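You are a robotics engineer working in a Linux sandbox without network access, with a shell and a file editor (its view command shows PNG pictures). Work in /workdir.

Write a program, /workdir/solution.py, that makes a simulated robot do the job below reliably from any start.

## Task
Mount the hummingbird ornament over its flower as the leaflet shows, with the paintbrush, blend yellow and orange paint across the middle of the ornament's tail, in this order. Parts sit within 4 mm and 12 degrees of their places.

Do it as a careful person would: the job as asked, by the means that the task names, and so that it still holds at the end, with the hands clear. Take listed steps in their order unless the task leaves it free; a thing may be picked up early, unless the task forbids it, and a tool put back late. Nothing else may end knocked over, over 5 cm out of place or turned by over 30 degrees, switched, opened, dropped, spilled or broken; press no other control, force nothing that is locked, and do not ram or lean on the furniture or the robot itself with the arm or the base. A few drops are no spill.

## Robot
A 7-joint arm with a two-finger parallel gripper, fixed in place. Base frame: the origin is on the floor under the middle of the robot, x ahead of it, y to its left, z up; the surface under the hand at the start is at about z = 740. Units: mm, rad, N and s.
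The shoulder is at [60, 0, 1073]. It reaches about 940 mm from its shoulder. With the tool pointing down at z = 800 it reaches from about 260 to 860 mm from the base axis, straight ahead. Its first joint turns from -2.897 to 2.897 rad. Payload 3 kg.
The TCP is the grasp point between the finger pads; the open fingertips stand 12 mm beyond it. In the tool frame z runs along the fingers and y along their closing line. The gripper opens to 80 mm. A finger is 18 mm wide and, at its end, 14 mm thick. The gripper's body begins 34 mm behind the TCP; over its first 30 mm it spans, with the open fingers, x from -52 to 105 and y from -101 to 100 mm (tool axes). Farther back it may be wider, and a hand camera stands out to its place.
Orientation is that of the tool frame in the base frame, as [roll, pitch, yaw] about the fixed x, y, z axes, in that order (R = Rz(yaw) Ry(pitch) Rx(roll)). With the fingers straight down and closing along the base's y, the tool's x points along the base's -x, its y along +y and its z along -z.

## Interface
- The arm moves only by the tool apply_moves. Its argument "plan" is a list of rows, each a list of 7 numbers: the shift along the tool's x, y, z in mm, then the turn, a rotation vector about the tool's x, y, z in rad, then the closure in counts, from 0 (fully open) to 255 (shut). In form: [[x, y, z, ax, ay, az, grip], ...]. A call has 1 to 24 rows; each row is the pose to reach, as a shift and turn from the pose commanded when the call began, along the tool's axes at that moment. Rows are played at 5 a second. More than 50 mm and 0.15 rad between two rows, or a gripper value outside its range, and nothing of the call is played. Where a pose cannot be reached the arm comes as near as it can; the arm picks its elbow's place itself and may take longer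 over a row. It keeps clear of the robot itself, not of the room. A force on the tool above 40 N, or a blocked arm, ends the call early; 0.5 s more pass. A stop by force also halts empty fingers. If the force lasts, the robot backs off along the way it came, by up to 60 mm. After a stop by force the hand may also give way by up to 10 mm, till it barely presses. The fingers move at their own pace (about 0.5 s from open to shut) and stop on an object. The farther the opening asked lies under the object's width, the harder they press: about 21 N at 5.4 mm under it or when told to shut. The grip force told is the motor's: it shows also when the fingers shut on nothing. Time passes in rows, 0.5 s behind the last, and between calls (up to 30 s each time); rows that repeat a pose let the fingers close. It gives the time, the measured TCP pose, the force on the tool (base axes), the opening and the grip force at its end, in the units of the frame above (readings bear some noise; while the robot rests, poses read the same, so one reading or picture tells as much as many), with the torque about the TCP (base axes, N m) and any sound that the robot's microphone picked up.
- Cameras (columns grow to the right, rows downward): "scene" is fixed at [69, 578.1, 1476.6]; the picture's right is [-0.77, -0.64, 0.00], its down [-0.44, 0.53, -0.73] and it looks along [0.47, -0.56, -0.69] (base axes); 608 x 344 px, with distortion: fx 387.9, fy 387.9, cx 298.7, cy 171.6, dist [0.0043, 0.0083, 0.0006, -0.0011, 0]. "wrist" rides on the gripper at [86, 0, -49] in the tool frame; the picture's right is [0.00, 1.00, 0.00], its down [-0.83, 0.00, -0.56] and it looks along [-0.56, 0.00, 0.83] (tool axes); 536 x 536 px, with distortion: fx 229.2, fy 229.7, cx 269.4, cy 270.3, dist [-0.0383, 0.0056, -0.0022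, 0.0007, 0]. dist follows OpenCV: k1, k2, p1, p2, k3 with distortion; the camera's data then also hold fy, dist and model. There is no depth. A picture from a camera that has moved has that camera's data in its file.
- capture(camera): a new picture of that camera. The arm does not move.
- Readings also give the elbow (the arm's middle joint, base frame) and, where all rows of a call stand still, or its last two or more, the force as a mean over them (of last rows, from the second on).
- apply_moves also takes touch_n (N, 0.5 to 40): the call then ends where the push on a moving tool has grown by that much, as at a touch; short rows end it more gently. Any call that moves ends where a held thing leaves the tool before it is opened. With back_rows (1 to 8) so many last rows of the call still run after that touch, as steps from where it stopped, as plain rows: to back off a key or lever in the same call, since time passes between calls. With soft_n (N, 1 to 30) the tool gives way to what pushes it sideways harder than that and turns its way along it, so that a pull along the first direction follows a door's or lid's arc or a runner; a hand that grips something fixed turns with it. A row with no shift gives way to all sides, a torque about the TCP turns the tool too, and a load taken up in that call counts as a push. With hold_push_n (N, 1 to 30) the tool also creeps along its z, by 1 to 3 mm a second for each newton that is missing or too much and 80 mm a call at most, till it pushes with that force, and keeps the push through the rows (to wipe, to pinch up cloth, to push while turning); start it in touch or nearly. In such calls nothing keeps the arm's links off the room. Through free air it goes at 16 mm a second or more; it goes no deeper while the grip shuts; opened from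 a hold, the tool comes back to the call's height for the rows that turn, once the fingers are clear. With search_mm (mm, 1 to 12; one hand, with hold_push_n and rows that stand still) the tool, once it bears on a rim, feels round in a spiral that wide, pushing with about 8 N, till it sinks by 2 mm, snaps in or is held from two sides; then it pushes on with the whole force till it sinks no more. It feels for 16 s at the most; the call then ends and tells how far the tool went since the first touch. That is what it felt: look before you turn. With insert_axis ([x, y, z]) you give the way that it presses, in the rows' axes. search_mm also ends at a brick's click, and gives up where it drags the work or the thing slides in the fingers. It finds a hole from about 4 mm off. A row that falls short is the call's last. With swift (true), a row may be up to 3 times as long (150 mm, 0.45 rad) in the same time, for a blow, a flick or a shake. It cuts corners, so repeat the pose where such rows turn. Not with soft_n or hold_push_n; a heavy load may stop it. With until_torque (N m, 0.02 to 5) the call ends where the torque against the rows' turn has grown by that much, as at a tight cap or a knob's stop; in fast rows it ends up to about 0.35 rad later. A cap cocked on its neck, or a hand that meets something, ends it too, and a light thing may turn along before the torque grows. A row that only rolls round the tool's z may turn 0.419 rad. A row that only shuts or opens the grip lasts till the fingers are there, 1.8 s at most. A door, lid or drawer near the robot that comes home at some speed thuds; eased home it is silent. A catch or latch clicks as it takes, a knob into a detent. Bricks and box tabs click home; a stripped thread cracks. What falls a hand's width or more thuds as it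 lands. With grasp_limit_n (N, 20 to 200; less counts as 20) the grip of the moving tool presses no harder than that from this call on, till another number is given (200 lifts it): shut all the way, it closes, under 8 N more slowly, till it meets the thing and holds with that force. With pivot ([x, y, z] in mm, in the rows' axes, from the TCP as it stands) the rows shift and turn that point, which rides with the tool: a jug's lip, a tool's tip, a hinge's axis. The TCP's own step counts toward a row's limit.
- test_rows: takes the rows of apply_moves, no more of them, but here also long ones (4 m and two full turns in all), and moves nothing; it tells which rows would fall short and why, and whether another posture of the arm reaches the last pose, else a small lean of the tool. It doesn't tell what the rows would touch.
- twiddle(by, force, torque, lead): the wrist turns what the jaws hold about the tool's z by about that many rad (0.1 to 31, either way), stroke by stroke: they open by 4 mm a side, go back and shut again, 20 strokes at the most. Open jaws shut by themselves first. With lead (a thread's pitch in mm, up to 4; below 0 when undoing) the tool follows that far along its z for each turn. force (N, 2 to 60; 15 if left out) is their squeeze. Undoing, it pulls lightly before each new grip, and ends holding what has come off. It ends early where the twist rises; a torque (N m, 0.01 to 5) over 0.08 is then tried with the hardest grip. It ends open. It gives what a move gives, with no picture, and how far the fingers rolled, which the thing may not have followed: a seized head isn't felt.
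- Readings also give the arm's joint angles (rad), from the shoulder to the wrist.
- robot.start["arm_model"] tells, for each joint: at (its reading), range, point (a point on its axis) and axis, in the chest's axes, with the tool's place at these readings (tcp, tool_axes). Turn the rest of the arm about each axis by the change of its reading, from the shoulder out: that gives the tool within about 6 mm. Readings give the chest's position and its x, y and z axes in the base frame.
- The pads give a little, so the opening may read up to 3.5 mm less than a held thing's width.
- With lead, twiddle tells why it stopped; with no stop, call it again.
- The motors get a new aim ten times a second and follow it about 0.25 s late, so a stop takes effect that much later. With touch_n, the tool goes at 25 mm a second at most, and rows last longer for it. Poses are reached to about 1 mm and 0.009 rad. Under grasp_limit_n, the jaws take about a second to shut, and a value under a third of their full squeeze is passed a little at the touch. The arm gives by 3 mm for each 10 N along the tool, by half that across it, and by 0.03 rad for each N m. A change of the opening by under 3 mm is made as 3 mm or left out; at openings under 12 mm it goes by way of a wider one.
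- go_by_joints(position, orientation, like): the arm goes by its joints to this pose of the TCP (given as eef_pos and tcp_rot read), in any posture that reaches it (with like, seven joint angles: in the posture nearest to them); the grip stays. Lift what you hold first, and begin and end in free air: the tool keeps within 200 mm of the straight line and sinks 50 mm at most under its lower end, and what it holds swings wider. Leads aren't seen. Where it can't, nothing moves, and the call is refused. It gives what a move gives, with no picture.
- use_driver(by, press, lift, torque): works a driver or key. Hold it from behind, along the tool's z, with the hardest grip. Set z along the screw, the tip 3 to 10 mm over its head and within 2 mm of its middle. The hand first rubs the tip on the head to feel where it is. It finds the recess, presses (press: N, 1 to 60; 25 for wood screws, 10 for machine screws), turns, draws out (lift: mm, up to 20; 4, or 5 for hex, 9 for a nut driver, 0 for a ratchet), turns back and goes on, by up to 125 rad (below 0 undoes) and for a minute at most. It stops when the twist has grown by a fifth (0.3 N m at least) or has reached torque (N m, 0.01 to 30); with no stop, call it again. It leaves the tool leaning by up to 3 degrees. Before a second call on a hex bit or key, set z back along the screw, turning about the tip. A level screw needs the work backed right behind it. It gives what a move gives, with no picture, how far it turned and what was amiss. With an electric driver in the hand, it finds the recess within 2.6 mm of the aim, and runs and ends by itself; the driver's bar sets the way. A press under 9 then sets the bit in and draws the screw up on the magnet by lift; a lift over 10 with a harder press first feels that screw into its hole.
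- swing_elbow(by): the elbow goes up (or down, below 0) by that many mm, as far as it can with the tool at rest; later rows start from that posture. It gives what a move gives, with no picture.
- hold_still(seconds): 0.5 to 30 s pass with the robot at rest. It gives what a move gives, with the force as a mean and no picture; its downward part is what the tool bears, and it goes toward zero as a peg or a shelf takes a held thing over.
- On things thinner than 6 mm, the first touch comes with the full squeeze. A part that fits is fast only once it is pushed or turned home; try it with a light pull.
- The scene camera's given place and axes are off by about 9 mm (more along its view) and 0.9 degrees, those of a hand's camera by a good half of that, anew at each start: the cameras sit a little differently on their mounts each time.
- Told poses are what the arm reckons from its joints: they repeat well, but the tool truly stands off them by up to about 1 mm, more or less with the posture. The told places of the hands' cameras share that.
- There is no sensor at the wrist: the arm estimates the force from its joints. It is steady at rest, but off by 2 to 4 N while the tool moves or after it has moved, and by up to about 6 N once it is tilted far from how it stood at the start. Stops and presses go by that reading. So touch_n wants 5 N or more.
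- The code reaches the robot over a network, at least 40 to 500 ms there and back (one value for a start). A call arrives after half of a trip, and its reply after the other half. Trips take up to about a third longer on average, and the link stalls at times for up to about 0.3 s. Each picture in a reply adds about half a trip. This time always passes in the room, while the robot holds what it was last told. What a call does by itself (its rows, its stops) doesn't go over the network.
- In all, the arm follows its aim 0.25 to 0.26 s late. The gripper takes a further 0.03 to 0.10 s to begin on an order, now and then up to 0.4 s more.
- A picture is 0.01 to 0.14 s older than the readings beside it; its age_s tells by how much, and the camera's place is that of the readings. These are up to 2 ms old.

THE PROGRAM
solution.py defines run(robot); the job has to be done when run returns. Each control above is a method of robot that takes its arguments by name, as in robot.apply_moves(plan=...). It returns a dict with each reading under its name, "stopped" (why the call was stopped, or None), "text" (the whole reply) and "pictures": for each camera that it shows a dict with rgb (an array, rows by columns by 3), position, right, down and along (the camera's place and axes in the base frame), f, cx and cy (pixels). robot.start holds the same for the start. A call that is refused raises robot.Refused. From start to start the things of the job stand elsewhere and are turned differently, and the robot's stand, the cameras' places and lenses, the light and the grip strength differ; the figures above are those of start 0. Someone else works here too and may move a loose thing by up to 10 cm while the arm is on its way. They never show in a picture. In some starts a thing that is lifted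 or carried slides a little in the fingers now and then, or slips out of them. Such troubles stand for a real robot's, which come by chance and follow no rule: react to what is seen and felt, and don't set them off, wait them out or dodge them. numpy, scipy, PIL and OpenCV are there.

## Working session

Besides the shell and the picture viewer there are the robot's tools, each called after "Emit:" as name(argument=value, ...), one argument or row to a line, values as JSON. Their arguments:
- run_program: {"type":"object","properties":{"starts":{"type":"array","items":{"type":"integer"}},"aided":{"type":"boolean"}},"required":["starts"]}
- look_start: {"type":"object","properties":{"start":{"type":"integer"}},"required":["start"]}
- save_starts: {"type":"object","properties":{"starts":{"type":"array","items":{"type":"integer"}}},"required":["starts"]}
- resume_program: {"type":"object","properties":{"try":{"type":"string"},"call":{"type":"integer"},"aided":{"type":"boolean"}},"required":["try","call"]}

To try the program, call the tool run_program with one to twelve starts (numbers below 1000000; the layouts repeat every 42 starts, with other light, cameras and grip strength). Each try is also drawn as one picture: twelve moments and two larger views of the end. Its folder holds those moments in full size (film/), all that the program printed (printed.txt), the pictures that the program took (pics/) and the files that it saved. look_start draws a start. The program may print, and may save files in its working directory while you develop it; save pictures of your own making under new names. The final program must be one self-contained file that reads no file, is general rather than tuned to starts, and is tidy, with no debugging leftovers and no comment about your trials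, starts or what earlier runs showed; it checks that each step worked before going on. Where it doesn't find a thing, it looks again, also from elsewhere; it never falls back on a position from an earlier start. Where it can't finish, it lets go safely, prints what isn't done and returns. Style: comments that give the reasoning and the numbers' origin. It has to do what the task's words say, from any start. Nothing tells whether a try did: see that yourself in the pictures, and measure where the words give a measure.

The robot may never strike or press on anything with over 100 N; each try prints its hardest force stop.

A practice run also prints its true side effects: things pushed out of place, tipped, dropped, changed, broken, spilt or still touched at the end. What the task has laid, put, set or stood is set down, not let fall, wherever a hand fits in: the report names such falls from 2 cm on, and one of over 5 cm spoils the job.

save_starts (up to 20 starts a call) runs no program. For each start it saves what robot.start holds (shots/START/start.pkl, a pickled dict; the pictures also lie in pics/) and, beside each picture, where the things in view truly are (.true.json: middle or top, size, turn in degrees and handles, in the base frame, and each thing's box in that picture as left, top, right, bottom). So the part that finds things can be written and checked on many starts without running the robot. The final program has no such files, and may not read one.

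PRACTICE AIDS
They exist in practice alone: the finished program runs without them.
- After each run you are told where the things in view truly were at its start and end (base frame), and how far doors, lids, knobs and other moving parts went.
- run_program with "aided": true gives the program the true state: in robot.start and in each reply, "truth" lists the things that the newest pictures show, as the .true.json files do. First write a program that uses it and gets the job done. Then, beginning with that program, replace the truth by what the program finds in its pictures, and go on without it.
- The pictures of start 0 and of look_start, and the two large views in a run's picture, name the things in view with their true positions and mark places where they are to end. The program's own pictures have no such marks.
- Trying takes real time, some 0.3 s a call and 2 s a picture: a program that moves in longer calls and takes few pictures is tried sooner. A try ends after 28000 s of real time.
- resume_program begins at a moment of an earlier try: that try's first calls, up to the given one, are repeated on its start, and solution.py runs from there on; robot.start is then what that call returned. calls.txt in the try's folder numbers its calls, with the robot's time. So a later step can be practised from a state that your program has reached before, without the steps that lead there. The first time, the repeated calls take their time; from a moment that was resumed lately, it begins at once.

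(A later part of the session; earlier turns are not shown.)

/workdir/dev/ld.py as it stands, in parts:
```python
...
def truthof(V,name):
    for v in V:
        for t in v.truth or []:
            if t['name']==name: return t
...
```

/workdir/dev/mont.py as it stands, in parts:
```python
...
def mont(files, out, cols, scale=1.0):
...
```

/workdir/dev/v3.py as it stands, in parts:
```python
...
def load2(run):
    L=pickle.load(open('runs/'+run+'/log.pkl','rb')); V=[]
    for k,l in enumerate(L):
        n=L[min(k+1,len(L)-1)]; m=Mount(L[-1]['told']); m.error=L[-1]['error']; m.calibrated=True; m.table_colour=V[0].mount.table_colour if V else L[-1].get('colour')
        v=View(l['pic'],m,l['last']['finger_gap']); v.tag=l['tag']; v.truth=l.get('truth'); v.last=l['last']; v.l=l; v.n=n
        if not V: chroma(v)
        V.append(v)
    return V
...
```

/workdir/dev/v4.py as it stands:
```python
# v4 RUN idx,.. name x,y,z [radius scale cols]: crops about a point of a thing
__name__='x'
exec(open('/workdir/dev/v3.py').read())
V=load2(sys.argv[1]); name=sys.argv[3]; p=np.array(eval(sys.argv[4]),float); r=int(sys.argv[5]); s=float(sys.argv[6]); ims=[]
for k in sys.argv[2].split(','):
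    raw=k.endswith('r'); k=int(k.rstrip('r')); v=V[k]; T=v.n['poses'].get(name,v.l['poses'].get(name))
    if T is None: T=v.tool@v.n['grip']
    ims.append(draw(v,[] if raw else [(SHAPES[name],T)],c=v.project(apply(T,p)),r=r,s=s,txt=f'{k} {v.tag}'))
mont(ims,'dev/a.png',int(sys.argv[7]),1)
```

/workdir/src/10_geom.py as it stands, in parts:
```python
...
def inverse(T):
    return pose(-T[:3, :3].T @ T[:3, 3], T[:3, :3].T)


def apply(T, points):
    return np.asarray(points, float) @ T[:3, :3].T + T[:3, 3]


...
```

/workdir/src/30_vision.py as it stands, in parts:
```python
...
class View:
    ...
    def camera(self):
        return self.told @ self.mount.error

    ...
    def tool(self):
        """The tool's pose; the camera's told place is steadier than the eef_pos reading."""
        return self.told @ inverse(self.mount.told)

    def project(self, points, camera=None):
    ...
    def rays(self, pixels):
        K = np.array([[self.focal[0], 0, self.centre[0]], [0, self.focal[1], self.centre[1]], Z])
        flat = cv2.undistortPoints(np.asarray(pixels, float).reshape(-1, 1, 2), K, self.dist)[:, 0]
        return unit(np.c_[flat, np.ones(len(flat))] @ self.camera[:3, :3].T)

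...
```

View /workdir/runs/014_start0/film.png

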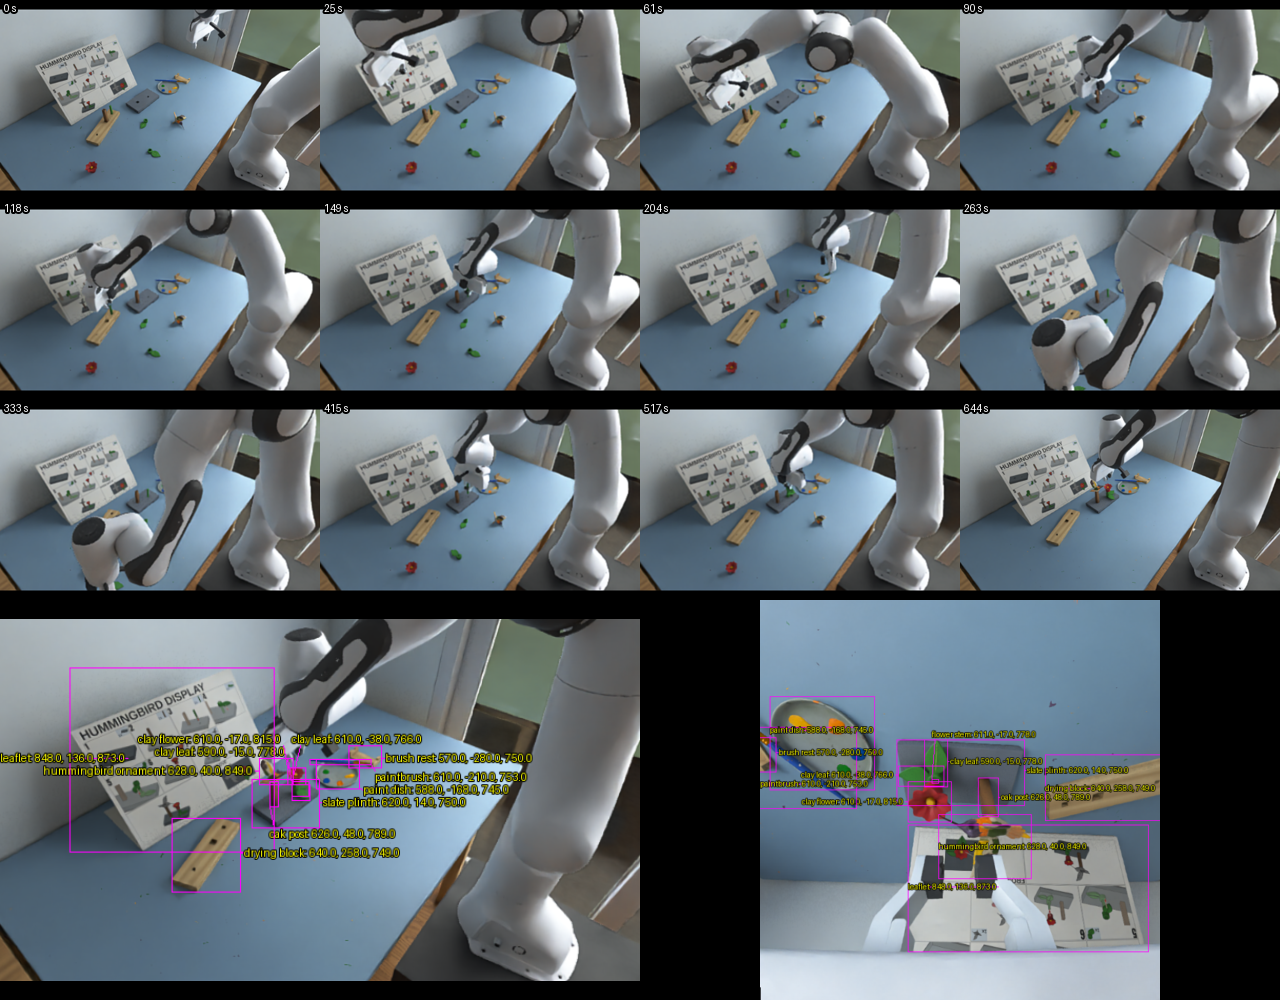

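```bash
cd /workdir && cat runs/014_start0/printed.txt | cut -c1-200
```

```text
  overview p 0
bearings 13 cam [0.63, 2.87, -2.55] [0.6, 0.5, 0.4] missing []
found post p13 [649.0, 236.0, 789.0] tilt 0 truth d[-0.1, 0.9, -0.0] yaw-70.0 tilt0 z[744.0, 834.0]
  take post #29 at [0.0, 0.0, 62.0] z [0.0, -0.17, -0.98] y [1.0, 0.0, 0.0]
    #36 1 {'grasp_limit_n': 25.0} -> z805.6 gap14.1 F[-0.2, 1.0, -0.1] 
  insert post #37 [(0.0, 0)]
    grip p16 q1.00 [-0.1, -0.1] -0.2 truth d[-0.9, 1.1, -0.3] yaw-92.0 tilt0 z[782.0, 872.0] 
    grip p17 q1.00 [0.1, 0.0] 0.1 truth d[-1.2, 0.9, 0.4] yaw-92.0 tilt0 z[771.0, 861.0] 
    try #42 [0.0, 0.0] IN
    home at 0.7 F-0.6
    sight post p18 0.88 [-0.0, 0.25, -0.19] [1.3, -0.1, 0.3] truth d[-2.0, 0.3, -0.8] yaw-92.0 tilt0 z[744.0, 834.0]
found stem p19 [666.0, 189.0, 778.0] tilt 0 truth d[0.1, 0.8, -0.0] yaw-70.0 tilt0 z[744.0, 812.0]
  take stem #49 at [0.0, 0.0, 40.0] z [0.0, -0.17, -0.98] y [1.0, 0.0, 0.0]
    #56 1 {'grasp_limit_n': 25.0} -> z783.9 gap8.0 F[-0.4, 0.7, -0.6] 
  insert stem #57 [(0.1, 0)]
    grip p22 q1.00 [0.0, -0.0] 0.0 truth d[0.0, 2.5, -0.8] yaw178.0 tilt1 z[782.0, 850.0] 
    grip p23 q1.00 [-0.0, -0.0] 0.0 truth d[-0.2, 2.2, -0.4] yaw179.0 tilt1 z[772.0, 841.0] 
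    try #64 [0.0, 0.0] rim -0.4
    grip p24 q0.99 [0.1, -0.4] 0.4 truth d[0.0, 2.0, -1.1] yaw178.0 tilt1 z[763.0, 831.0] felt
    grip p25 q1.00 [-0.0, -0.0] -0.1 truth d[-0.2, 2.4, -0.8] yaw178.0 tilt1 z[772.0, 840.0] 
    try #69 [0.0, 0.0] rim 0.0
    grip p26 q0.99 [0.0, 0.1] 0.1 truth d[-0.5, 2.1, -0.7] yaw178.0 tilt1 z[763.0, 831.0] 
    try #71 [0.0, 0.8] IN
    home at -0.3 F0.8
    sight stem p27 1.00 [-0.06, 0.31, 0.29] [-0.2, -0.5, -0.3] truth d[-0.3, 1.8, -0.3] yaw178.0 tilt0 z[744.0, 812.0]
found lower leaf p28 [369.0, 220.0, 746.0] tilt 0 truth d[0.5, 1.8, 0.5] yaw-167.0 tilt0 z[740.0, 753.0]
  take lower leaf #77 at [-1.3, 0.0, 15.4] z [0.17, 0.0, -0.98] y [0.0, 1.0, 0.0]
    #85 1 {'grasp_limit_n': 25.0} -> z755.5 gap15.6 F[1.4, 0.1, 0.0] 
  insert lower leaf #86 [(np.float64(1.6), 12)]
    grip p31 q0.83 [-1.7, 2.3] 10.6 truth d[-0.0, -0.1, -0.6] yaw-92.0 tilt10 z[823.0, 846.0] 
    sight stem p31 0.84 [0.2, 0.32, 0.0] [-0.3, 0.8, -0.6] 
  PUT DOWN lower leaf #90 [410.0, -392.32, 740.0] [0.0, 0.0, 120.0]
    grip p32 q0.96 [0.1, 0.0] -0.6 truth d[-0.2, 1.8, 0.1] yaw120.0 tilt1 z[769.0, 783.0] 
    #94 17 {'touch_n': 5.5} -> z757.0 gap15.6 F[-0.6, 0.0, 1.7] stopped in row 17: the force on the tool changed by as much as was ask
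SETBACK the lower leaf has turned too far in the fingers
found lower leaf p33 [401.0, -376.0, 746.0] tilt 0 truth d[1.1, -0.3, 0.1] yaw120.0 tilt0 z[740.0, 753.0]
  take lower leaf #100 at [0.0, 0.0, 13.5] z [0.0, 0.0, -1.0] y [0.0, -1.0, 0.0]
    #106 1 {'grasp_limit_n': 25.0} -> z753.1 gap16.0 F[0.2, -0.2, 1.3] 
  insert lower leaf #107 [(np.float64(0.8), 12)]
    grip p36 q0.97 [-0.6, 0.3] 0.4 truth d[-0.5, 2.8, -0.5] yaw-91.0 tilt1 z[833.0, 847.0] 
    PLINTH True [2.83, -0.31, 0.0] [0.0, 0.0, 0.1]
    sight stem p36 0.00 [0.0, 0.0, 0.0] [0.0, 0.0, 0.0] 
    sight stem p37 0.00 [0.0, 0.0, 0.0] [0.0, 0.0, 0.0] truth d[-1.0, -2.6, -0.6] yaw178.0 tilt0 z[744.0, 812.0]
    PLINTH True [4.55, 0.32, 0.0] [0.0, 0.0, -0.1]
    sight stem p38 0.00 [-0.0, -0.2, -0.21] [1.9, -0.0, 1.0] truth d[-2.2, -7.2, -0.8] yaw178.0 tilt0 z[744.0, 812.0]
    PLINTH True [-7.85, -0.01, 0.0] [0.0, 0.0, 0.0]
    sight stem p39 0.36 [-0.1, -0.29, 0.23] [1.7, -0.5, -2.7] truth d[-1.9, 1.1, -0.4] yaw178.0 tilt0 z[744.0, 812.0]
SETBACK the stem does not sit in its place
  PUT DOWN lower leaf #116 [335.0, 467.32, 740.0] [-0.0, -0.0, -120.0]
    grip p40 q0.89 [0.7, 0.8] -1.9 truth d[0.3, 2.3, 0.3] yaw-120.0 tilt4 z[765.0, 783.0] 
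found stem p41 [611.0, -16.0, 777.0] tilt 0 truth d[0.3, 0.6, -0.6] yaw178.0 tilt0 z[744.0, 812.0]
  take stem #125 at [0.0, 0.0, 40.0] z [-0.34, 0.0, -0.94] y [0.0, 1.0, 0.0]
    #131 1 {'grasp_limit_n': 25.0} -> z783.7 gap8.0 F[-1.6, -0.7, 0.9] 
  insert stem #132 [(0.1, 0)]
    grip p44 q0.88 [1.1, 2.0] -4.8 truth d[0.4, 1.7, -2.6] yaw178.0 tilt1 z[782.0, 850.0] 
    grip p45 q0.87 [0.1, -0.0] 0.2 truth d[0.0, 2.6, -2.4] yaw178.0 tilt5 z[773.0, 842.0] 
    try #137 [0.0, 0.0] IN
    home at 4.0 F3.0
    sight stem p46 0.87 [0.0, 0.01, -1.9] [-0.2, 0.5, -1.3] truth d[-0.3, -0.1, -2.5] yaw178.0 tilt0 z[744.0, 812.0]
found lower leaf p47 [325.0, 450.0, 747.0] tilt 0 truth d[-0.1, 1.7, 1.2] yaw-119.0 tilt0 z[740.0, 753.0]
  take lower leaf #145 at [0.0, 0.0, 13.5] z [0.0, 0.0, -1.0] y [0.0, -1.0, 0.0]
    #151 1 {'grasp_limit_n': 25.0} -> z753.8 gap15.6 F[1.2, 0.8, -0.5] 
  insert lower leaf #152 [(np.float64(0.8), 9)]
    #153 24 {} -> z870.2 gap0.0 F[-0.1, 0.1, -0.4] stopped in row 5: the held thing left the tool; the commanded pose is 
SETBACK the arm was stopped on its way
found lower leaf p50 [390.0, 415.0, 746.0] tilt 0 truth d[0.3, 0.8, 2.5] yaw-139.0 tilt168 z[731.0, 756.0]
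  take lower leaf #156 at [0.0, 0.0, 13.5] z [0.0, 0.0, -1.0] y [0.0, -1.0, 0.0]
    #162 1 {'grasp_limit_n': 25.0} -> z752.8 gap16.0 F[0.8, -0.7, 1.3] 
  insert lower leaf #163 [(np.float64(0.8), 9)]
    grip p53 q0.81 [0.2, -3.5] 1.0 truth d[-0.4, 2.4, 6.3] yaw-91.0 tilt168 z[824.0, 849.0] 
    PLINTH True [2.66, -0.58, 0.0] [0.0, 0.0, 0.1]
    sight stem p53 0.00 [0.0, 0.0, 0.0] [0.0, 0.0, 0.0] 
    sight stem p54 0.00 [0.0, 0.0, 0.0] [0.0, 0.0, 0.0] truth d[-1.0, -2.5, -0.6] yaw178.0 tilt0 z[744.0, 812.0]
    PLINTH True [4.76, 0.28, 0.0] [0.0, 0.0, -0.0]
    sight stem p55 0.00 [0.0, 0.0, 0.0] [0.0, 0.0, 0.0] truth d[-0.8, -7.3, -0.6] yaw178.0 tilt0 z[744.0, 812.0]
    PLINTH True [-7.63, 0.12, 0.0] [0.0, 0.0, -0.1]
    sight stem p56 0.13 [-0.15, -0.01, -0.03] [0.1, -0.5, -1.6] truth d[-0.6, 0.8, -0.6] yaw178.0 tilt0 z[744.0, 812.0]
SETBACK the stem does not sit in its place
  PUT DOWN lower leaf #171 [404.0, 274.76, 752.78] [-13.0, 15.1, -1.7]
    grip p57 q0.74 [0.3, 0.4] -1.4 truth d[1.7, 2.7, 7.4] yaw-8.0 tilt145 z[752.0, 800.0] 
    #177 18 {'touch_n': 5.5} -> z768.0 gap16.0 F[-0.1, 1.1, 0.8] stopped in row 13: the force on the tool changed by as much as was ask
found stem p58 [611.0, -16.0, 777.0] tilt 0 truth d[0.5, 0.8, -0.6] yaw178.0 tilt0 z[744.0, 812.0]
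  take stem #183 at [0.0, 0.0, 40.0] z [-0.34, 0.0, -0.94] y [0.0, 1.0, 0.0]
    #189 1 {'grasp_limit_n': 25.0} -> z783.8 gap8.0 F[0.7, -0.9, 1.0] 
  insert stem #190 [(0.1, 0)]
    grip p61 q1.00 [-0.2, -0.5] 0.3 truth d[0.2, 0.0, -0.5] yaw178.0 tilt0 z[782.0, 850.0] 
    grip p62 q1.00 [0.1, 0.0] 0.2 truth d[-0.4, -0.5, -0.2] yaw178.0 tilt1 z[772.0, 840.0] 
    try #195 [0.0, 0.0] IN
    home at 0.5 F-1.0
    sight stem p63 0.93 [-0.02, -0.04, 0.63] [-0.1, 0.0, -0.4] truth d[-0.1, 0.5, 0.1] yaw178.0 tilt0 z[744.0, 812.0]
    WATCH moved lower leaf 9
found lower leaf p65 [427.0, 271.0, 754.0] tilt 16 truth d[1.2, 0.2, 10.2] yaw-3.0 tilt168 z[731.0, 756.0]
  take lower leaf #204 at [1.0, 0.0, 13.4] z [-0.17, 0.0, -0.98] y [0.0, -1.0, 0.0]
    #211 1 {'grasp_limit_n': 25.0} -> z765.0 gap15.2 F[-0.1, 1.2, 0.6] 
  insert lower leaf #212 [(0.7, 12)]
    grip p68 q0.67 [-0.1, 0.1] 0.4 truth d[-0.7, 2.4, 10.6] yaw-91.0 tilt173 z[820.0, 838.0] 
    PLINTH True [-1.51, -0.12, 0.0] [0.0, 0.0, -0.1]
    sight stem p68 0.88 [-0.0, -0.06, 0.0] [-0.1, -0.0, -0.0] 
    grip p69 q0.61 [-0.0, -0.0] -0.0 truth d[-1.1, 2.5, 10.8] yaw-91.0 tilt174 z[811.0, 828.0] 
    sight stem p69 0.78 [0.02, -0.14, 0.0] [0.2, 0.0, -0.1] 
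    try #217 [0.0, 0.0] IN
    home at 12.2 F1.7
    sight lower leaf p70 0.69 [-0.38, 0.54, 2.22] [-0.3, -1.4, -0.1] truth d[-0.5, 4.0, 3.6] yaw-92.0 tilt172 z[754.0, 775.0]
found upper leaf p71 [510.0, 130.0, 746.0] tilt 0 truth d[0.3, -0.1, 0.5] yaw104.0 tilt0 z[740.0, 753.0]
  take upper leaf #224 at [0.0, 0.0, 17.0] z [0.0, -0.0, -1.0] y [1.0, 0.0, 0.0]
    #230 1 {'grasp_limit_n': 25.0} -> z757.4 gap15.6 F[-0.4, 0.0, 1.1] 
  insert upper leaf #231 [(np.float64(0.2), 0)]
    grip p74 q0.97 [-0.8, 6.9] -0.5 truth d[0.8, 2.2, -0.2] yaw178.0 tilt1 z[826.0, 840.0] 
    sight stem p74 0.66 [0.01, 0.26, 0.0] [-0.7, 0.0, 0.1] 
    grip p75 q0.97 [-0.1, 0.1] -0.1 truth d[1.3, 2.2, -0.1] yaw179.0 tilt1 z[824.0, 837.0] 
    sight stem p75 1.00 [0.52, 0.19, 0.0] [-0.9, 2.0, -0.1] 
    grip p76 q0.98 [0.0, 0.0] -0.1 truth d[0.7, 2.5, -0.1] yaw179.0 tilt1 z[824.0, 837.0] 
    sight stem p76 0.99 [0.49, 0.13, 0.0] [-0.8, 1.9, 0.1] 
    try #239 [0.0, 0.0] rim -0.9
    grip p77 q0.97 [0.1, -0.8] 1.4 truth d[0.4, 1.9, -0.7] yaw179.0 tilt2 z[813.0, 828.0] felt
    grip p78 q0.98 [-0.3, 0.2] 0.6 truth d[0.4, 1.9, -0.0] yaw179.0 tilt2 z[823.0, 838.0] 
    sight stem p78 0.94 [0.49, 0.16, 0.0] [-1.0, 1.8, -0.0] 
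    grip p79 q0.99 [-0.2, 0.1] 0.3 truth d[0.4, 2.1, 0.1] yaw179.0 tilt0 z[823.0, 836.0] 
    sight stem p79 0.99 [0.5, 0.12, 0.0] [-1.0, 1.9, -0.2] 
    try #246 [0.0, 0.0] rim -0.1
    grip p80 q0.98 [-0.1, 0.0] 0.1 truth d[0.5, 1.9, -0.9] yaw179.0 tilt0 z[814.0, 827.0] 
    try #249 [0.0, 0.8] rim 0.0
    grip p81 q0.99 [-0.0, 0.0] 0.1 truth d[0.6, 2.5, -0.3] yaw179.0 tilt1 z[814.0, 828.0] 
    try #251 [-0.0, -0.8] IN
    home at 0.3 F0.8
    sight upper leaf p82 0.83 [-0.14, -0.51, 0.13] [1.7, 2.4, 3.2] truth d[1.1, 1.6, 0.2] yaw179.0 tilt5 z[769.0, 787.0]
found flower p83 [505.0, 430.0, 755.0] tilt 0 truth d[-0.4, 0.5, 0.4] yaw115.0 tilt0 z[740.0, 770.0]
  take flower #258 at [0.0, 0.0, 27.0] z [0.07, -0.16, -0.98] y [0.92, 0.38, 0.0]
    #265 1 {'grasp_limit_n': 25.0} -> z766.9 gap41.4 F[-1.2, 0.9, -0.7] 
  insert flower #266 [(0.0, 0), (0.0, 0)]
    grip p86 q0.72 [-0.2, 0.3] -0.2 truth d[-0.7, 1.2, 0.0] yaw-8.0 tilt5 z[830.0, 865.0] 
    sight stem p86 0.92 [0.43, -0.13, 0.0] [0.4, 1.3, -0.0] 
    grip p87 q0.74 [-0.2, 0.2] -0.2 truth d[-0.9, 1.9, 0.5] yaw-8.0 tilt4 z[821.0, 855.0] 
    sight stem p87 0.92 [0.32, -0.19, 0.0] [0.6, 1.1, 0.2] 
    try #272 [0.0, 0.0] IN
    home at -1.5 F1.7
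    sight flower p88 0.87 [-0.32, 0.25, -1.55] [-0.1, 0.3, -6.2] truth d[-0.1, 0.6, 0.3] yaw-8.0 tilt0 z[800.0, 830.0]
found bird p90 [387.0, 14.0, 757.0] tilt 51 truth d[-1.2, 0.9, -1.2] yaw173.0 tilt51 z[685.0, 830.0]
  take bird #280 at [4.0, -23.0, 48.5] z [0.77, 0.48, -0.42] y [-0.0, -0.66, -0.75]
    #286 1 {'grasp_limit_n': 25.0} -> z783.5 gap3.4 F[-0.3, 1.8, -0.2] 
  insert bird #287 [(0.8, 0)]
    grip p93 q0.91 [0.2, -1.1] -1.0 truth d[-0.4, 0.6, -0.0] yaw-92.0 tilt1 z[856.0, 925.0] 
    sight post p93 0.86 [0.11, -0.02, 0.0] [0.1, 0.0, 0.5] 
    grip p94 q0.93 [0.3, -0.0] -0.2 truth d[0.4, 0.5, -0.1] yaw-92.0 tilt1 z[845.0, 913.0] 
    sight post p94 0.74 [0.05, 0.03, 0.0] [-0.0, 0.2, 0.8] 
    try #293 [0.0, 0.0] rim -0.4
    grip p95 q0.91 [-0.2, 0.7] -0.5 truth d[0.5, 0.6, -1.0] yaw-92.0 tilt2 z[835.0, 904.0] felt
    grip p96 q0.93 [-0.1, -0.1] 0.4 truth d[0.3, 0.3, -0.8] yaw-92.0 tilt1 z[844.0, 914.0] 
    sight post p96 0.77 [0.02, 0.07, 0.0] [-0.1, 0.2, 1.4] 
    grip p97 q0.91 [0.4, -0.1] -0.1 truth d[0.1, 0.2, -0.8] yaw-92.0 tilt1 z[846.0, 913.0] 
    sight post p97 0.80 [0.1, 0.06, 0.0] [-0.1, -0.0, 0.2] 
    try #300 [0.0, 0.0] rim -0.3
    grip p98 q0.91 [-0.4, -0.1] 0.5 truth d[0.3, 0.9, -0.1] yaw-93.0 tilt0 z[836.0, 904.0] 
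    try #302 [0.8, 0.1] IN
    home at -2.1 F0.5
    sight bird p99 0.88 [-0.22, -0.07, -1.56] [-0.9, 0.6, -0.3] truth d[-0.0, 0.2, 0.1] yaw-92.0 tilt0 z[816.0, 882.0]
pictures 101 real 1110 robot 643.7
```

```bash
cd /workdir && ls runs/005_start4/pics runs/006_start0/pics | head -80; cat runs/013_start0/printed.txt | cut -c1-260; cat dev/mont.py; ls dev/*.png pics
```

```text
runs/005_start4/pics:
000_scene.json
000_scene.png
000_wrist.json
000_wrist.png
002_wrist.json
002_wrist.png
004_wrist.json
004_wrist.png
007_wrist.json
007_wrist.png
009_wrist.json
009_wrist.png
011_wrist.json
011_wrist.png
014_wrist.json
014_wrist.png
016_wrist.json
016_wrist.png
018_wrist.json
018_wrist.png

runs/006_start0/pics:
000_scene.json
000_scene.png
000_wrist.json
000_wrist.png
011_wrist.json
011_wrist.png
013_wrist.json
013_wrist.png
015_wrist.json
015_wrist.png
018_wrist.json
018_wrist.png
020_wrist.json
020_wrist.png
023_wrist.json
023_wrist.png
025_wrist.json
025_wrist.png
027_wrist.json
027_wrist.png
030_wrist.json
030_wrist.png
041_wrist.json
041_wrist.png
044_wrist.json
044_wrist.png
046_wrist.json
046_wrist.png
048_wrist.json
048_wrist.png
051_wrist.json
051_wrist.png
053_wrist.json
053_wrist.png
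056_wrist.json
056_wrist.png
058_wrist.json
058_wrist.png
060_wrist.json
060_wrist.png
063_wrist.json
063_wrist.png
065_wrist.json
065_wrist.png
067_wrist.json
067_wrist.png
070_wrist.json
070_wrist.png
072_wrist.json
072_wrist.png
074_wrist.json
074_wrist.png
076_wrist.json
076_wrist.png
079_wrist.json
079_wrist.png
081_wrist.json
bird 0.6881179897575376 [-34.83, 5.38, 76.79] [-0.5, -1.0, 0.6] [([628.0, 41.0, 849.0], -91.0, 0, [816.0, 882.0])]
found brush p3 [610.0, -209.0, 754.0] tilt 1 truth d[-0.4, 1.0, 0.7] yaw-146.0 tilt2 z[747.0, 760.0]
found dish p4 [589.0, -167.0, 744.0] tilt 0 truth d[1.4, 0.9, -0.5] yaw4.0 tilt0 z[740.0, 749.0]
brush [609.56, -208.97, 753.73] [-1.6, -0.5, -146.5]
Grasp(tool=array([[ 1.,  0.,  0., 10.],
       [ 0., -1.,  0.,  0.],
       [ 0.,  0., -1., 10.],
       [ 0.,  0.,  0.,  1.]]), width=10, opening=20, cost=np.float64(0.47500000000000003))
  take brush #11 at [10.0, 0.0, 10.0] z [0.0, 0.0, -1.0] y [0.0, -1.0, 0.0]
    #15 12 {'touch_n': 8} -> z763.2 gap18.2 F[1.5, 0.5, 0.8] 
    #17 1 {'grasp_limit_n': 25.0} -> z763.2 gap8.7 F[1.2, 0.4, 0.8] 
    grip p7 [0.91, 0.51, -1.16] [-0.4, 2.3, -0.1] truth d[-1.5, 0.7, 1.4] yaw-147.0 tilt2 z[789.0, 802.0]
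azimuths [(np.float64(0.37), 0), (np.float64(0.75), 15), (np.float64(1.25), 30), (np.float64(0.65), 195), (np.float64(0.39), 210), (np.float64(0.31), 225), (np.float64(0.25), 240), (np.float64(0.21), 255), (np.float64(0.17), 270), (np.float64(0.17), 285), (np.
h 20 8 [-1.8 -0.6  2.1] [([555.0, -126.0, 828.0], -90.0, 53, [754.0, 903.0])] 
h 10 9 [-1.4 -1.6  0.5] [([555.0, -126.0, 820.0], -91.0, 52, [746.0, 894.0])] 
h 7 10 [-2.2 -3.2  1.2] [([555.0, -126.0, 816.0], -89.0, 52, [742.0, 890.0])] 
h 5.5 11 [-1.2 -2.   2.2] [([555.0, -126.0, 814.0], -90.0, 53, [739.0, 888.0])] 
h 4 12 [-1.1 -1.6  2.5] [([555.0, -126.0, 813.0], -90.0, 53, [739.0, 887.0])] 
h 2.5 13 [-0.8 -1.8  2.7] [([555.0, -126.0, 812.0], -90.0, 52, [738.0, 885.0])] 4.712, -2.094]|chest position: [0.1, 0.2, 1073.0]|chest axes: [[1.0, 0.0, 0.0], [0.0, 1.0, 0.0], [0.0, 0.0, 1.0]]|stops so far: 1, the hardest at 65 N
h 20 14 [-1.3 -1.7  0.4] [([554.0, -126.0, 828.0], -90.0, 52, [755.0, 902.0])] 
    grip p14 [0.07, 0.09, -0.25] [-0.0, 0.9, -0.0] truth d[-0.2, -1.1, 0.1] yaw-90.0 tilt52 z[755.0, 902.0]
azimuths [(np.float64(0.1), 0), (np.float64(0.11), 15), (np.float64(0.46), 30), (np.float64(1.2), 210), (np.float64(0.36), 225), (np.float64(0.26), 240), (np.float64(0.2), 255), (np.float64(0.15), 270), (np.float64(0.11), 285), (np.float64(0.09), 300), (np.flo
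    #36 go_by_joints {} -> z958.9 gap8.7 F[-2.1, -1.6, 0.1] 
    grip p15 [0.28, -0.07, 0.21] [0.1, 1.0, 0.1] truth d[1.2, -0.6, -0.7] yaw-61.0 tilt52 z[887.0, 1035.0]
h 8 16 [-1.4  0.   1.1] [([597.0, 127.0, 930.0], -60.0, 54, [855.0, 1005.0])] [([628.0, 41.0, 849.0], -91.0, 0, [816.0, 882.0])]
h 5 18 [-2.5 -0.5  0.5] [([597.0, 127.0, 927.0], -60.0, 54, [852.0, 1003.0])] [([628.0, 41.0, 849.0], -91.0, 0, [816.0, 882.0])]
h 3 20 [-3.2 -0.5  1.5] [([597.0, 128.0, 926.0], -60.0, 54, [851.0, 1001.0])] [([628.0, 42.0, 849.0], -91.0, 1, [815.0, 883.0])]
h 1.5 22 [-1.7 -0.8  2.8] [([597.0, 128.0, 925.0], -60.0, 54, [850.0, 1000.0])] [([628.0, 43.0, 850.0], -91.0, 2, [814.0, 885.0])]
h 0 24 [-0.9 -1.2  2.6] [([597.0, 128.0, 923.0], -60.0, 53, [849.0, 997.0])] [([629.0, 43.0, 850.0], -91.0, 3, [814.0, 886.0])]
h -1.5 26 [-1.  -1.2  3.8] [([597.0, 127.0, 921.0], -60.0, 51, [848.0, 993.0])] [([629.0, 43.0, 850.0], -91.0, 3, [813.0, 886.0])]
    grip p27 [-0.33, 0.06, -0.38] [-0.0, 1.9, -0.2] truth d[1.0, -0.9, -0.7] yaw-60.0 tilt51 z[873.0, 1019.0]
pictures 28 real 192 robot 388.7
import sys, cv2, numpy as np
def mont(files, out, cols, scale=1.0):
    ims=[cv2.imread(f) if isinstance(f,str) else f for f in files]
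    ims=[cv2.resize(i,None,fx=scale,fy=scale,interpolation=cv2.INTER_CUBIC if scale>1 else cv2.INTER_AREA) for i in ims]
    h=max(i.shape[0] for i in ims); w=max(i.shape[1] for i in ims)
    rows=(len(ims)+cols-1)//cols
    M=np.zeros((rows*h,cols*w,3),np.uint8)
    for k,i in enumerate(ims):
        M[k//cols*h:k//cols*h+i.shape[0],k%cols*w:k%cols*w+i.shape[1]]=i
    cv2.imwrite(out,M)
if __name__=='__main__':
    mont(sys.argv[4:],sys.argv[1],int(sys.argv[2]),float(sys.argv[3]))
dev/a.png
dev/b.png

pics:
```

```bash
cd /workdir && python3 - <<'E'
import sys; sys.path.insert(0,'dev')
from mont import mont
import glob,cv2
fs=sorted(glob.glob('runs/005_start4/pics/*_wrist.png'))[1:]
ims=[cv2.imread(f)[::-1,::-1] for f in fs]
mont(ims,'dev/a.png',4,0.7)
E
python3 dev/v4.py 013_start0 15r,17r,19r,21r,23r,25r,26r,27r bird -25,0,36 45 4.5 4; cp dev/a.png dev/b.png; python3 - <<'E'
import sys; sys.path.insert(0,'/workdir/dev')
from mont import mont
import glob,cv2
fs=sorted(glob.glob('/workdir/runs/005_start4/pics/*_wrist.png'))[1:]
ims=[cv2.imread(f)[::-1,::-1] for f in fs]
mont(ims,'/workdir/dev/a.png',4,0.7)
E
```

```text
(no output)
```

View /workdir/dev/a.png

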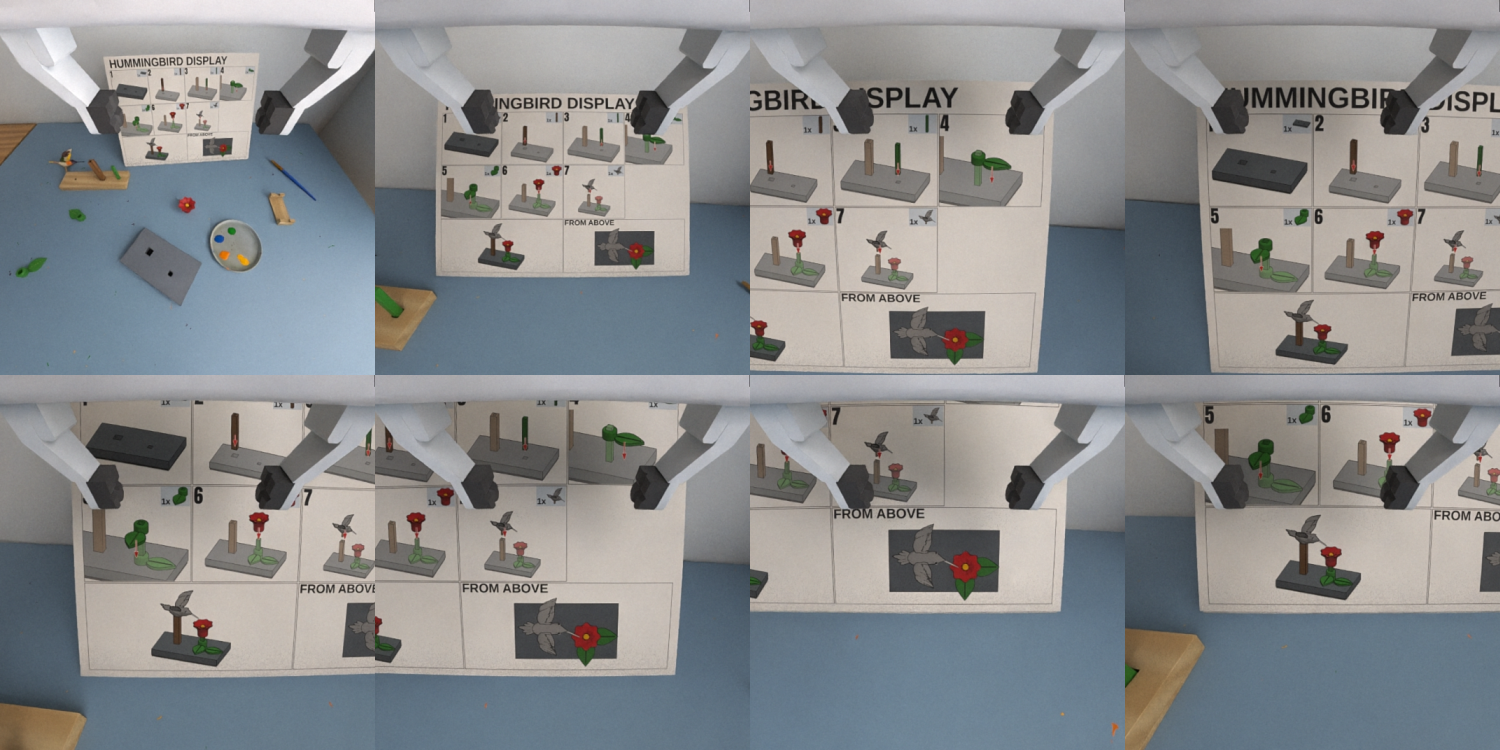

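View /workdir/dev/b.png

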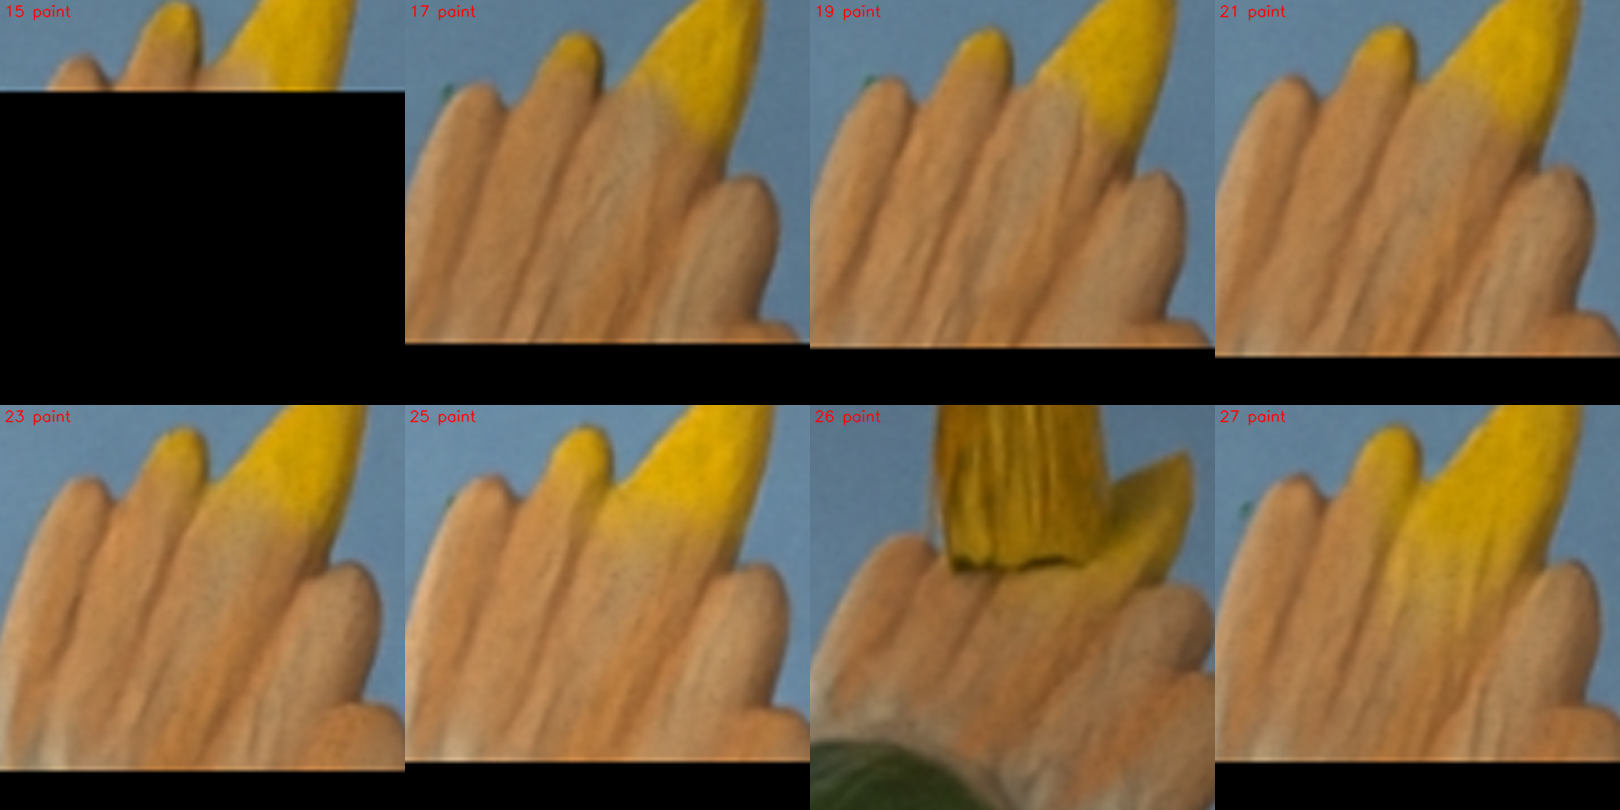

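```bash
cd /workdir && cat > dev/h5.py <<'E'
__name__='x'
exec(open('/workdir/dev/v3.py').read())
for run in ['014_start0','014_start5']:
    V=load2(run)
    for k in (22,31,50):
        v=V[k]; g=v.image.mean(2)
        out=[]
        for c in (60,150,268,380,470):
            col=np.linalg.norm(np.diff(v.image[440:530,c],axis=0),axis=1); r=440+col.argmax()+0.5
            ray=v.rays([(c,r)])[0]@v.tool[:3,:3]; o=apply(inverse(v.tool),v.camera[:3,3]); p=o+ray*(-34-o[2])/ray[2]
            out.append((c,r,p.round(1).tolist()))
        print(run,k,out, v.project(apply(v.tool,(20,0,-32))))
print([t for t in V[-1].truth if 'bird' in t['name']] , truthof(V,'hummingbird ornament'))
E
python3 dev/h5.py; cat runs/014_start5/printed.txt | cut -c1-170 | grep -v "sight\|PLINTH" | head -120
```

```text
014_start0 22 [(60, np.float64(444.5), [27.7, -44.0, -34.0]), (150, np.float64(469.5), [12.3, -29.0, -34.0]), (268, np.float64(467.5), [14.2, 0.9, -34.0]), (380, np.float64(469.5), [10.3, 29.9, -34.0]), (470, np.float64(442.5), [26.3, 45.8, -34.0])] [264.18 449.44]
014_start0 31 [(60, np.float64(467.5), [12.2, -52.5, -34.0]), (150, np.float64(470.5), [11.5, -29.2, -34.0]), (268, np.float64(470.5), [11.8, 0.9, -34.0]), (380, np.float64(467.5), [11.9, 29.5, -34.0]), (470, np.float64(463.5), [11.7, 53.5, -34.0])] [264.18 449.44]
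014_start0 50 [(60, np.float64(468.5), [11.4, -52.9, -34.0]), (150, np.float64(470.5), [11.5, -29.2, -34.0]), (268, np.float64(470.5), [11.8, 0.9, -34.0]), (380, np.float64(467.5), [11.9, 29.5, -34.0]), (470, np.float64(463.5), [11.7, 53.5, -34.0])] [264.18 449.44]
014_start5 22 [(60, np.float64(520.5), [8.4, -47.7, -34.0]), (150, np.float64(460.5), [51.4, -13.9, -34.0]), (268, np.float64(488.5), [41.1, -1.3, -34.0]), (380, np.float64(448.5), [55.5, 9.5, -34.0]), (470, np.float64(483.5), [41.9, 25.6, -34.0])] [274.78 503.26]
014_start5 31 [(60, np.float64(520.5), [8.4, -47.7, -34.0]), (150, np.float64(450.5), [54.5, -12.9, -34.0]), (268, np.float64(484.5), [43.0, -1.3, -34.0]), (380, np.float64(525.5), [9.7, 22.8, -34.0]), (470, np.float64(459.5), [51.6, 20.5, -34.0])] [274.78 503.26]
014_start5 50 [(60, np.float64(462.5), [49.4, -25.0, -34.0]), (150, np.float64(524.5), [8.2, -27.4, -34.0]), (268, np.float64(447.5), [55.9, -1.2, -34.0]), (380, np.float64(528.5), [5.5, 24.1, -34.0]), (470, np.float64(489.5), [38.7, 27.2, -34.0])] [274.78 503.26]
[{'name': 'hummingbird ornament', 'centre': [662.0, 478.0, 758.0], 'size': [97.0, 93.0, 66.0], 'yaw': 60.0, 'tilt': 51, 'foot_top_z': [685.0, 830.0]}] {'name': 'hummingbird ornament', 'centre': [662.0, 478.0, 758.0], 'size': [97.0, 93.0, 66.0], 'yaw': 60.0, 'tilt': 51, 'foot_top_z': [685.0, 830.0]}
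  overview p 0
bearings 13 cam [-1.6, -0.36, 8.21] [0.2, -0.1, -0.2] missing []
found post p13 [641.0, 246.0, 789.0] tilt 0 truth d[0.6, 1.3, 0.0] yaw-90.0 tilt0 z[744.0, 834.0]
  take post #30 at [0.0, 0.0, 62.0] z [0.0, -0.17, -0.98] y [-1.0, 0.0, 0.0]
    #36 1 {'grasp_limit_n': 25.0} -> z805.8 gap14.0 F[-0.5, 0.6, 1.0] 
  insert post #37 [(0.0, 0)]
    grip p16 q0.81 [-0.4, 0.2] 0.5 truth d[0.9, 1.3, -0.3] yaw-97.0 tilt0 z[781.0, 871.0] 
    grip p17 q0.95 [0.0, 0.0] 0.0 truth d[1.7, 0.8, -0.7] yaw-97.0 tilt0 z[772.0, 862.0] 
    try #42 [0.0, 0.0] IN
    home at -0.2 F0.9
found stem p19 [641.0, 196.0, 778.0] tilt 0 truth d[0.6, 1.1, 0.0] yaw-90.0 tilt0 z[744.0, 812.0]
  take stem #48 at [0.0, 0.0, 40.0] z [0.0, -0.34, -0.94] y [-1.0, 0.0, 0.0]
    #54 1 {'grasp_limit_n': 25.0} -> z784.3 gap8.2 F[0.3, 0.8, 1.4] 
  insert stem #55 [(0.1, 0)]
    grip p22 q0.96 [-1.4, -2.2] 3.8 truth d[-0.1, -0.9, 1.7] yaw173.0 tilt0 z[782.0, 850.0] 
    grip p23 q0.94 [0.1, 0.1] 0.4 truth d[0.4, -1.0, 2.0] yaw173.0 tilt4 z[770.0, 838.0] 
    try #61 [0.0, 0.0] rim 2.3
    grip p24 q0.91 [-3.2, 1.3] 2.4 truth d[-1.1, -2.8, -0.1] yaw173.0 tilt4 z[762.0, 830.0] felt
    grip p25 q0.96 [-0.2, -0.1] -0.6 truth d[-0.8, -3.2, 0.2] yaw173.0 tilt4 z[771.0, 840.0] 
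    grip p26 q0.87 [0.1, 0.1] 0.6 truth d[0.4, -3.2, -0.6] yaw173.0 tilt6 z[771.0, 840.0] 
    try #67 [0.0, 0.0] IN
    home at 8.4 F2.0
found lower leaf p28 [504.0, 193.0, 746.0] tilt 0 truth d[-0.2, 2.3, 0.5] yaw6.0 tilt0 z[740.0, 753.0]
  take lower leaf #74 at [3.2, 0.0, 16.9] z [-0.34, 0.0, -0.94] y [0.0, 1.0, 0.0]
    #80 1 {'grasp_limit_n': 25.0} -> z757.1 gap15.6 F[-0.2, -0.2, 1.7] 
  insert lower leaf #81 [(np.float64(0.4), 6)]
    grip p31 q0.98 [-0.4, -0.0] 0.2 truth d[0.7, 0.9, 0.2] yaw-97.0 tilt0 z[833.0, 846.0] 
    grip p32 q0.96 [-0.3, 0.1] -0.1 truth d[0.2, 0.4, -0.9] yaw-97.0 tilt1 z[824.0, 838.0] 
    try #87 [0.0, 0.0] IN
    home at 6.5 F1.0
found upper leaf p34 [421.0, 190.0, 746.0] tilt 0 truth d[-0.3, 0.6, 0.5] yaw45.0 tilt0 z[740.0, 753.0]
  take upper leaf #95 at [0.0, 3.8, 19.3] z [0.0, -0.34, -0.94] y [-1.0, 0.0, 0.0]
    #101 1 {'grasp_limit_n': 25.0} -> z759.5 gap15.6 F[-1.9, 0.8, 1.2] 
  insert upper leaf #102 [(0.1, 0)]
    grip p37 q0.93 [-1.7, 0.6] 0.9 truth d[0.7, -0.7, -1.5] yaw173.0 tilt0 z[834.0, 848.0] 
    grip p38 q0.91 [-0.0, 0.0] 0.1 truth d[1.5, -0.6, -0.9] yaw173.0 tilt1 z[825.0, 838.0] 
    try #108 [0.0, 0.0] IN
    home at -0.7 F2.2
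found flower p40 [472.0, -38.0, 755.0] tilt 0 truth d[0.8, 1.3, 0.4] yaw169.0 tilt0 z[740.0, 770.0]
  take flower #115 at [0.0, 0.0, 27.0] z [-0.13, 0.32, -0.94] y [0.92, 0.38, 0.0]
    #121 1 {'grasp_limit_n': 25.0} -> z766.7 gap41.3 F[0.0, -1.3, 1.1] 
  insert flower #122 [(0.1, 0), (0.1, 0)]
    grip p43 q0.90 [-0.6, 0.3] -0.0 truth d[0.2, 0.4, 0.4] yaw128.0 tilt0 z[833.0, 864.0] 
    grip p44 q0.88 [-0.3, 0.1] -0.1 truth d[0.6, 0.0, -0.4] yaw128.0 tilt0 z[824.0, 854.0] 
SETBACK the stem was not to be seen under the flower
  insert flower #131 [(0.1, 0), (0.1, 0)]
    grip p47 q0.88 [-0.1, 0.1] -0.2 truth d[0.4, -0.4, -0.3] yaw128.0 tilt0 z[834.0, 864.0] 
    grip p48 q0.90 [-0.0, -0.0] 0.0 truth d[0.9, -0.6, -0.2] yaw128.0 tilt0 z[824.0, 854.0] 
SETBACK the stem was not to be seen under the flower
  insert flower #141 [(0.1, 0), (0.1, 0)]
    grip p51 q0.88 [-0.0, 0.1] -0.1 truth d[0.8, -0.7, -0.8] yaw128.0 tilt0 z[835.0, 865.0] 
SETBACK the stem was not to be seen under the flower
  insert flower #146 [(0.1, 0), (0.1, 0)]
    grip p53 q0.89 [-0.0, -0.0] 0.0 truth d[0.6, -0.5, -0.8] yaw128.0 tilt1 z[834.0, 865.0] 
    grip p54 q0.88 [-0.0, -0.0] 0.3 truth d[0.4, 0.0, -0.7] yaw128.0 tilt0 z[824.0, 855.0] 
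SETBACK the stem was not to be seen under the flower
  insert flower #155 [(0.1, 0), (0.1, 0)]
    grip p57 q0.88 [-0.0, 0.0] -0.1 truth d[1.4, -0.4, -0.3] yaw128.0 tilt0 z[835.0, 865.0] 
    grip p58 q0.87 [0.1, -0.0] -0.0 truth d[0.8, -0.4, -0.2] yaw128.0 tilt0 z[824.0, 854.0] 
SETBACK the stem was not to be seen under the flower
  insert flower #165 [(0.1, 0), (0.1, 0)]
    grip p61 q0.85 [-0.1, 0.0] 0.0 truth d[0.5, -0.8, -0.6] yaw128.0 tilt0 z[835.0, 865.0] 
    grip p62 q0.88 [0.1, -0.0] 0.0 truth d[1.0, 0.0, -0.1] yaw128.0 tilt0 z[824.0, 854.0] 
SETBACK the stem was not to be seen under the flower
  insert flower #175 [(0.1, 0), (0.1, 0)]
    grip p65 q0.68 [-1.5, 2.5] -1.0 truth d[-0.3, -2.0, -2.5] yaw128.0 tilt7 z[831.0, 867.0] 
    grip p66 q0.69 [0.1, -0.0] 0.2 truth d[-0.4, -1.7, -3.1] yaw127.0 tilt7 z[824.0, 859.0] 
SETBACK the stem was not to be seen under the flower
  insert flower #185 [(0.1, 0), (0.1, 0)]
    grip p69 q0.63 [0.6, 0.2] 5.5 truth d[-0.1, -2.0, -2.6] yaw125.0 tilt10 z[832.0, 872.0] 
SETBACK the stem was not to be seen under the flower
  insert flower #193 [(0.0, 0), (0.0, 0)]
    grip p72 q0.64 [-0.2, -0.5] 0.4 truth d[0.4, -3.0, -2.3] yaw125.0 tilt7 z[834.0, 870.0] 
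    grip p73 q0.63 [0.3, -0.4] 0.8 truth d[-0.4, -2.3, -2.6] yaw126.0 tilt6 z[824.0, 859.0] 
SETBACK the stem was not to be seen under the flower
  insert flower #200 [(0.0, 0), (0.0, 0)]
    grip p75 q0.67 [0.0, 0.3] -0.2 truth d[-0.2, -1.9, -2.4] yaw126.0 tilt6 z[834.0, 868.0] 
    grip p76 q0.66 [0.1, -0.3] -0.1 truth d[0.3, -2.3, -1.5] yaw127.0 tilt5 z[824.0, 858.0] 
    try #206 [0.0, 0.0] rim -1.5
    grip p77 q0.74 [1.9, -1.5] 1.3 truth d[-0.3, 0.1, -0.2] yaw127.0 tilt5 z[813.0, 847.0] felt
    grip p78 q0.74 [0.2, -0.1] 0.2 truth d[-0.1, -0.9, 0.6] yaw127.0 tilt5 z[822.0, 856.0] 
    grip p79 q0.82 [-0.1, 0.1] 0.2 truth d[1.3, 0.9, 0.4] yaw172.0 tilt3 z[822.0, 855.0] 
    grip p80 q0.88 [-0.2, 0.1] 0.2 truth d[1.5, 0.2, -0.3] yaw173.0 tilt2 z[823.0, 855.0] 
    try #214 [0.0, 0.0] IN
    home at -2.4 F6.1
pictures 83 real 722 robot 416.9
```

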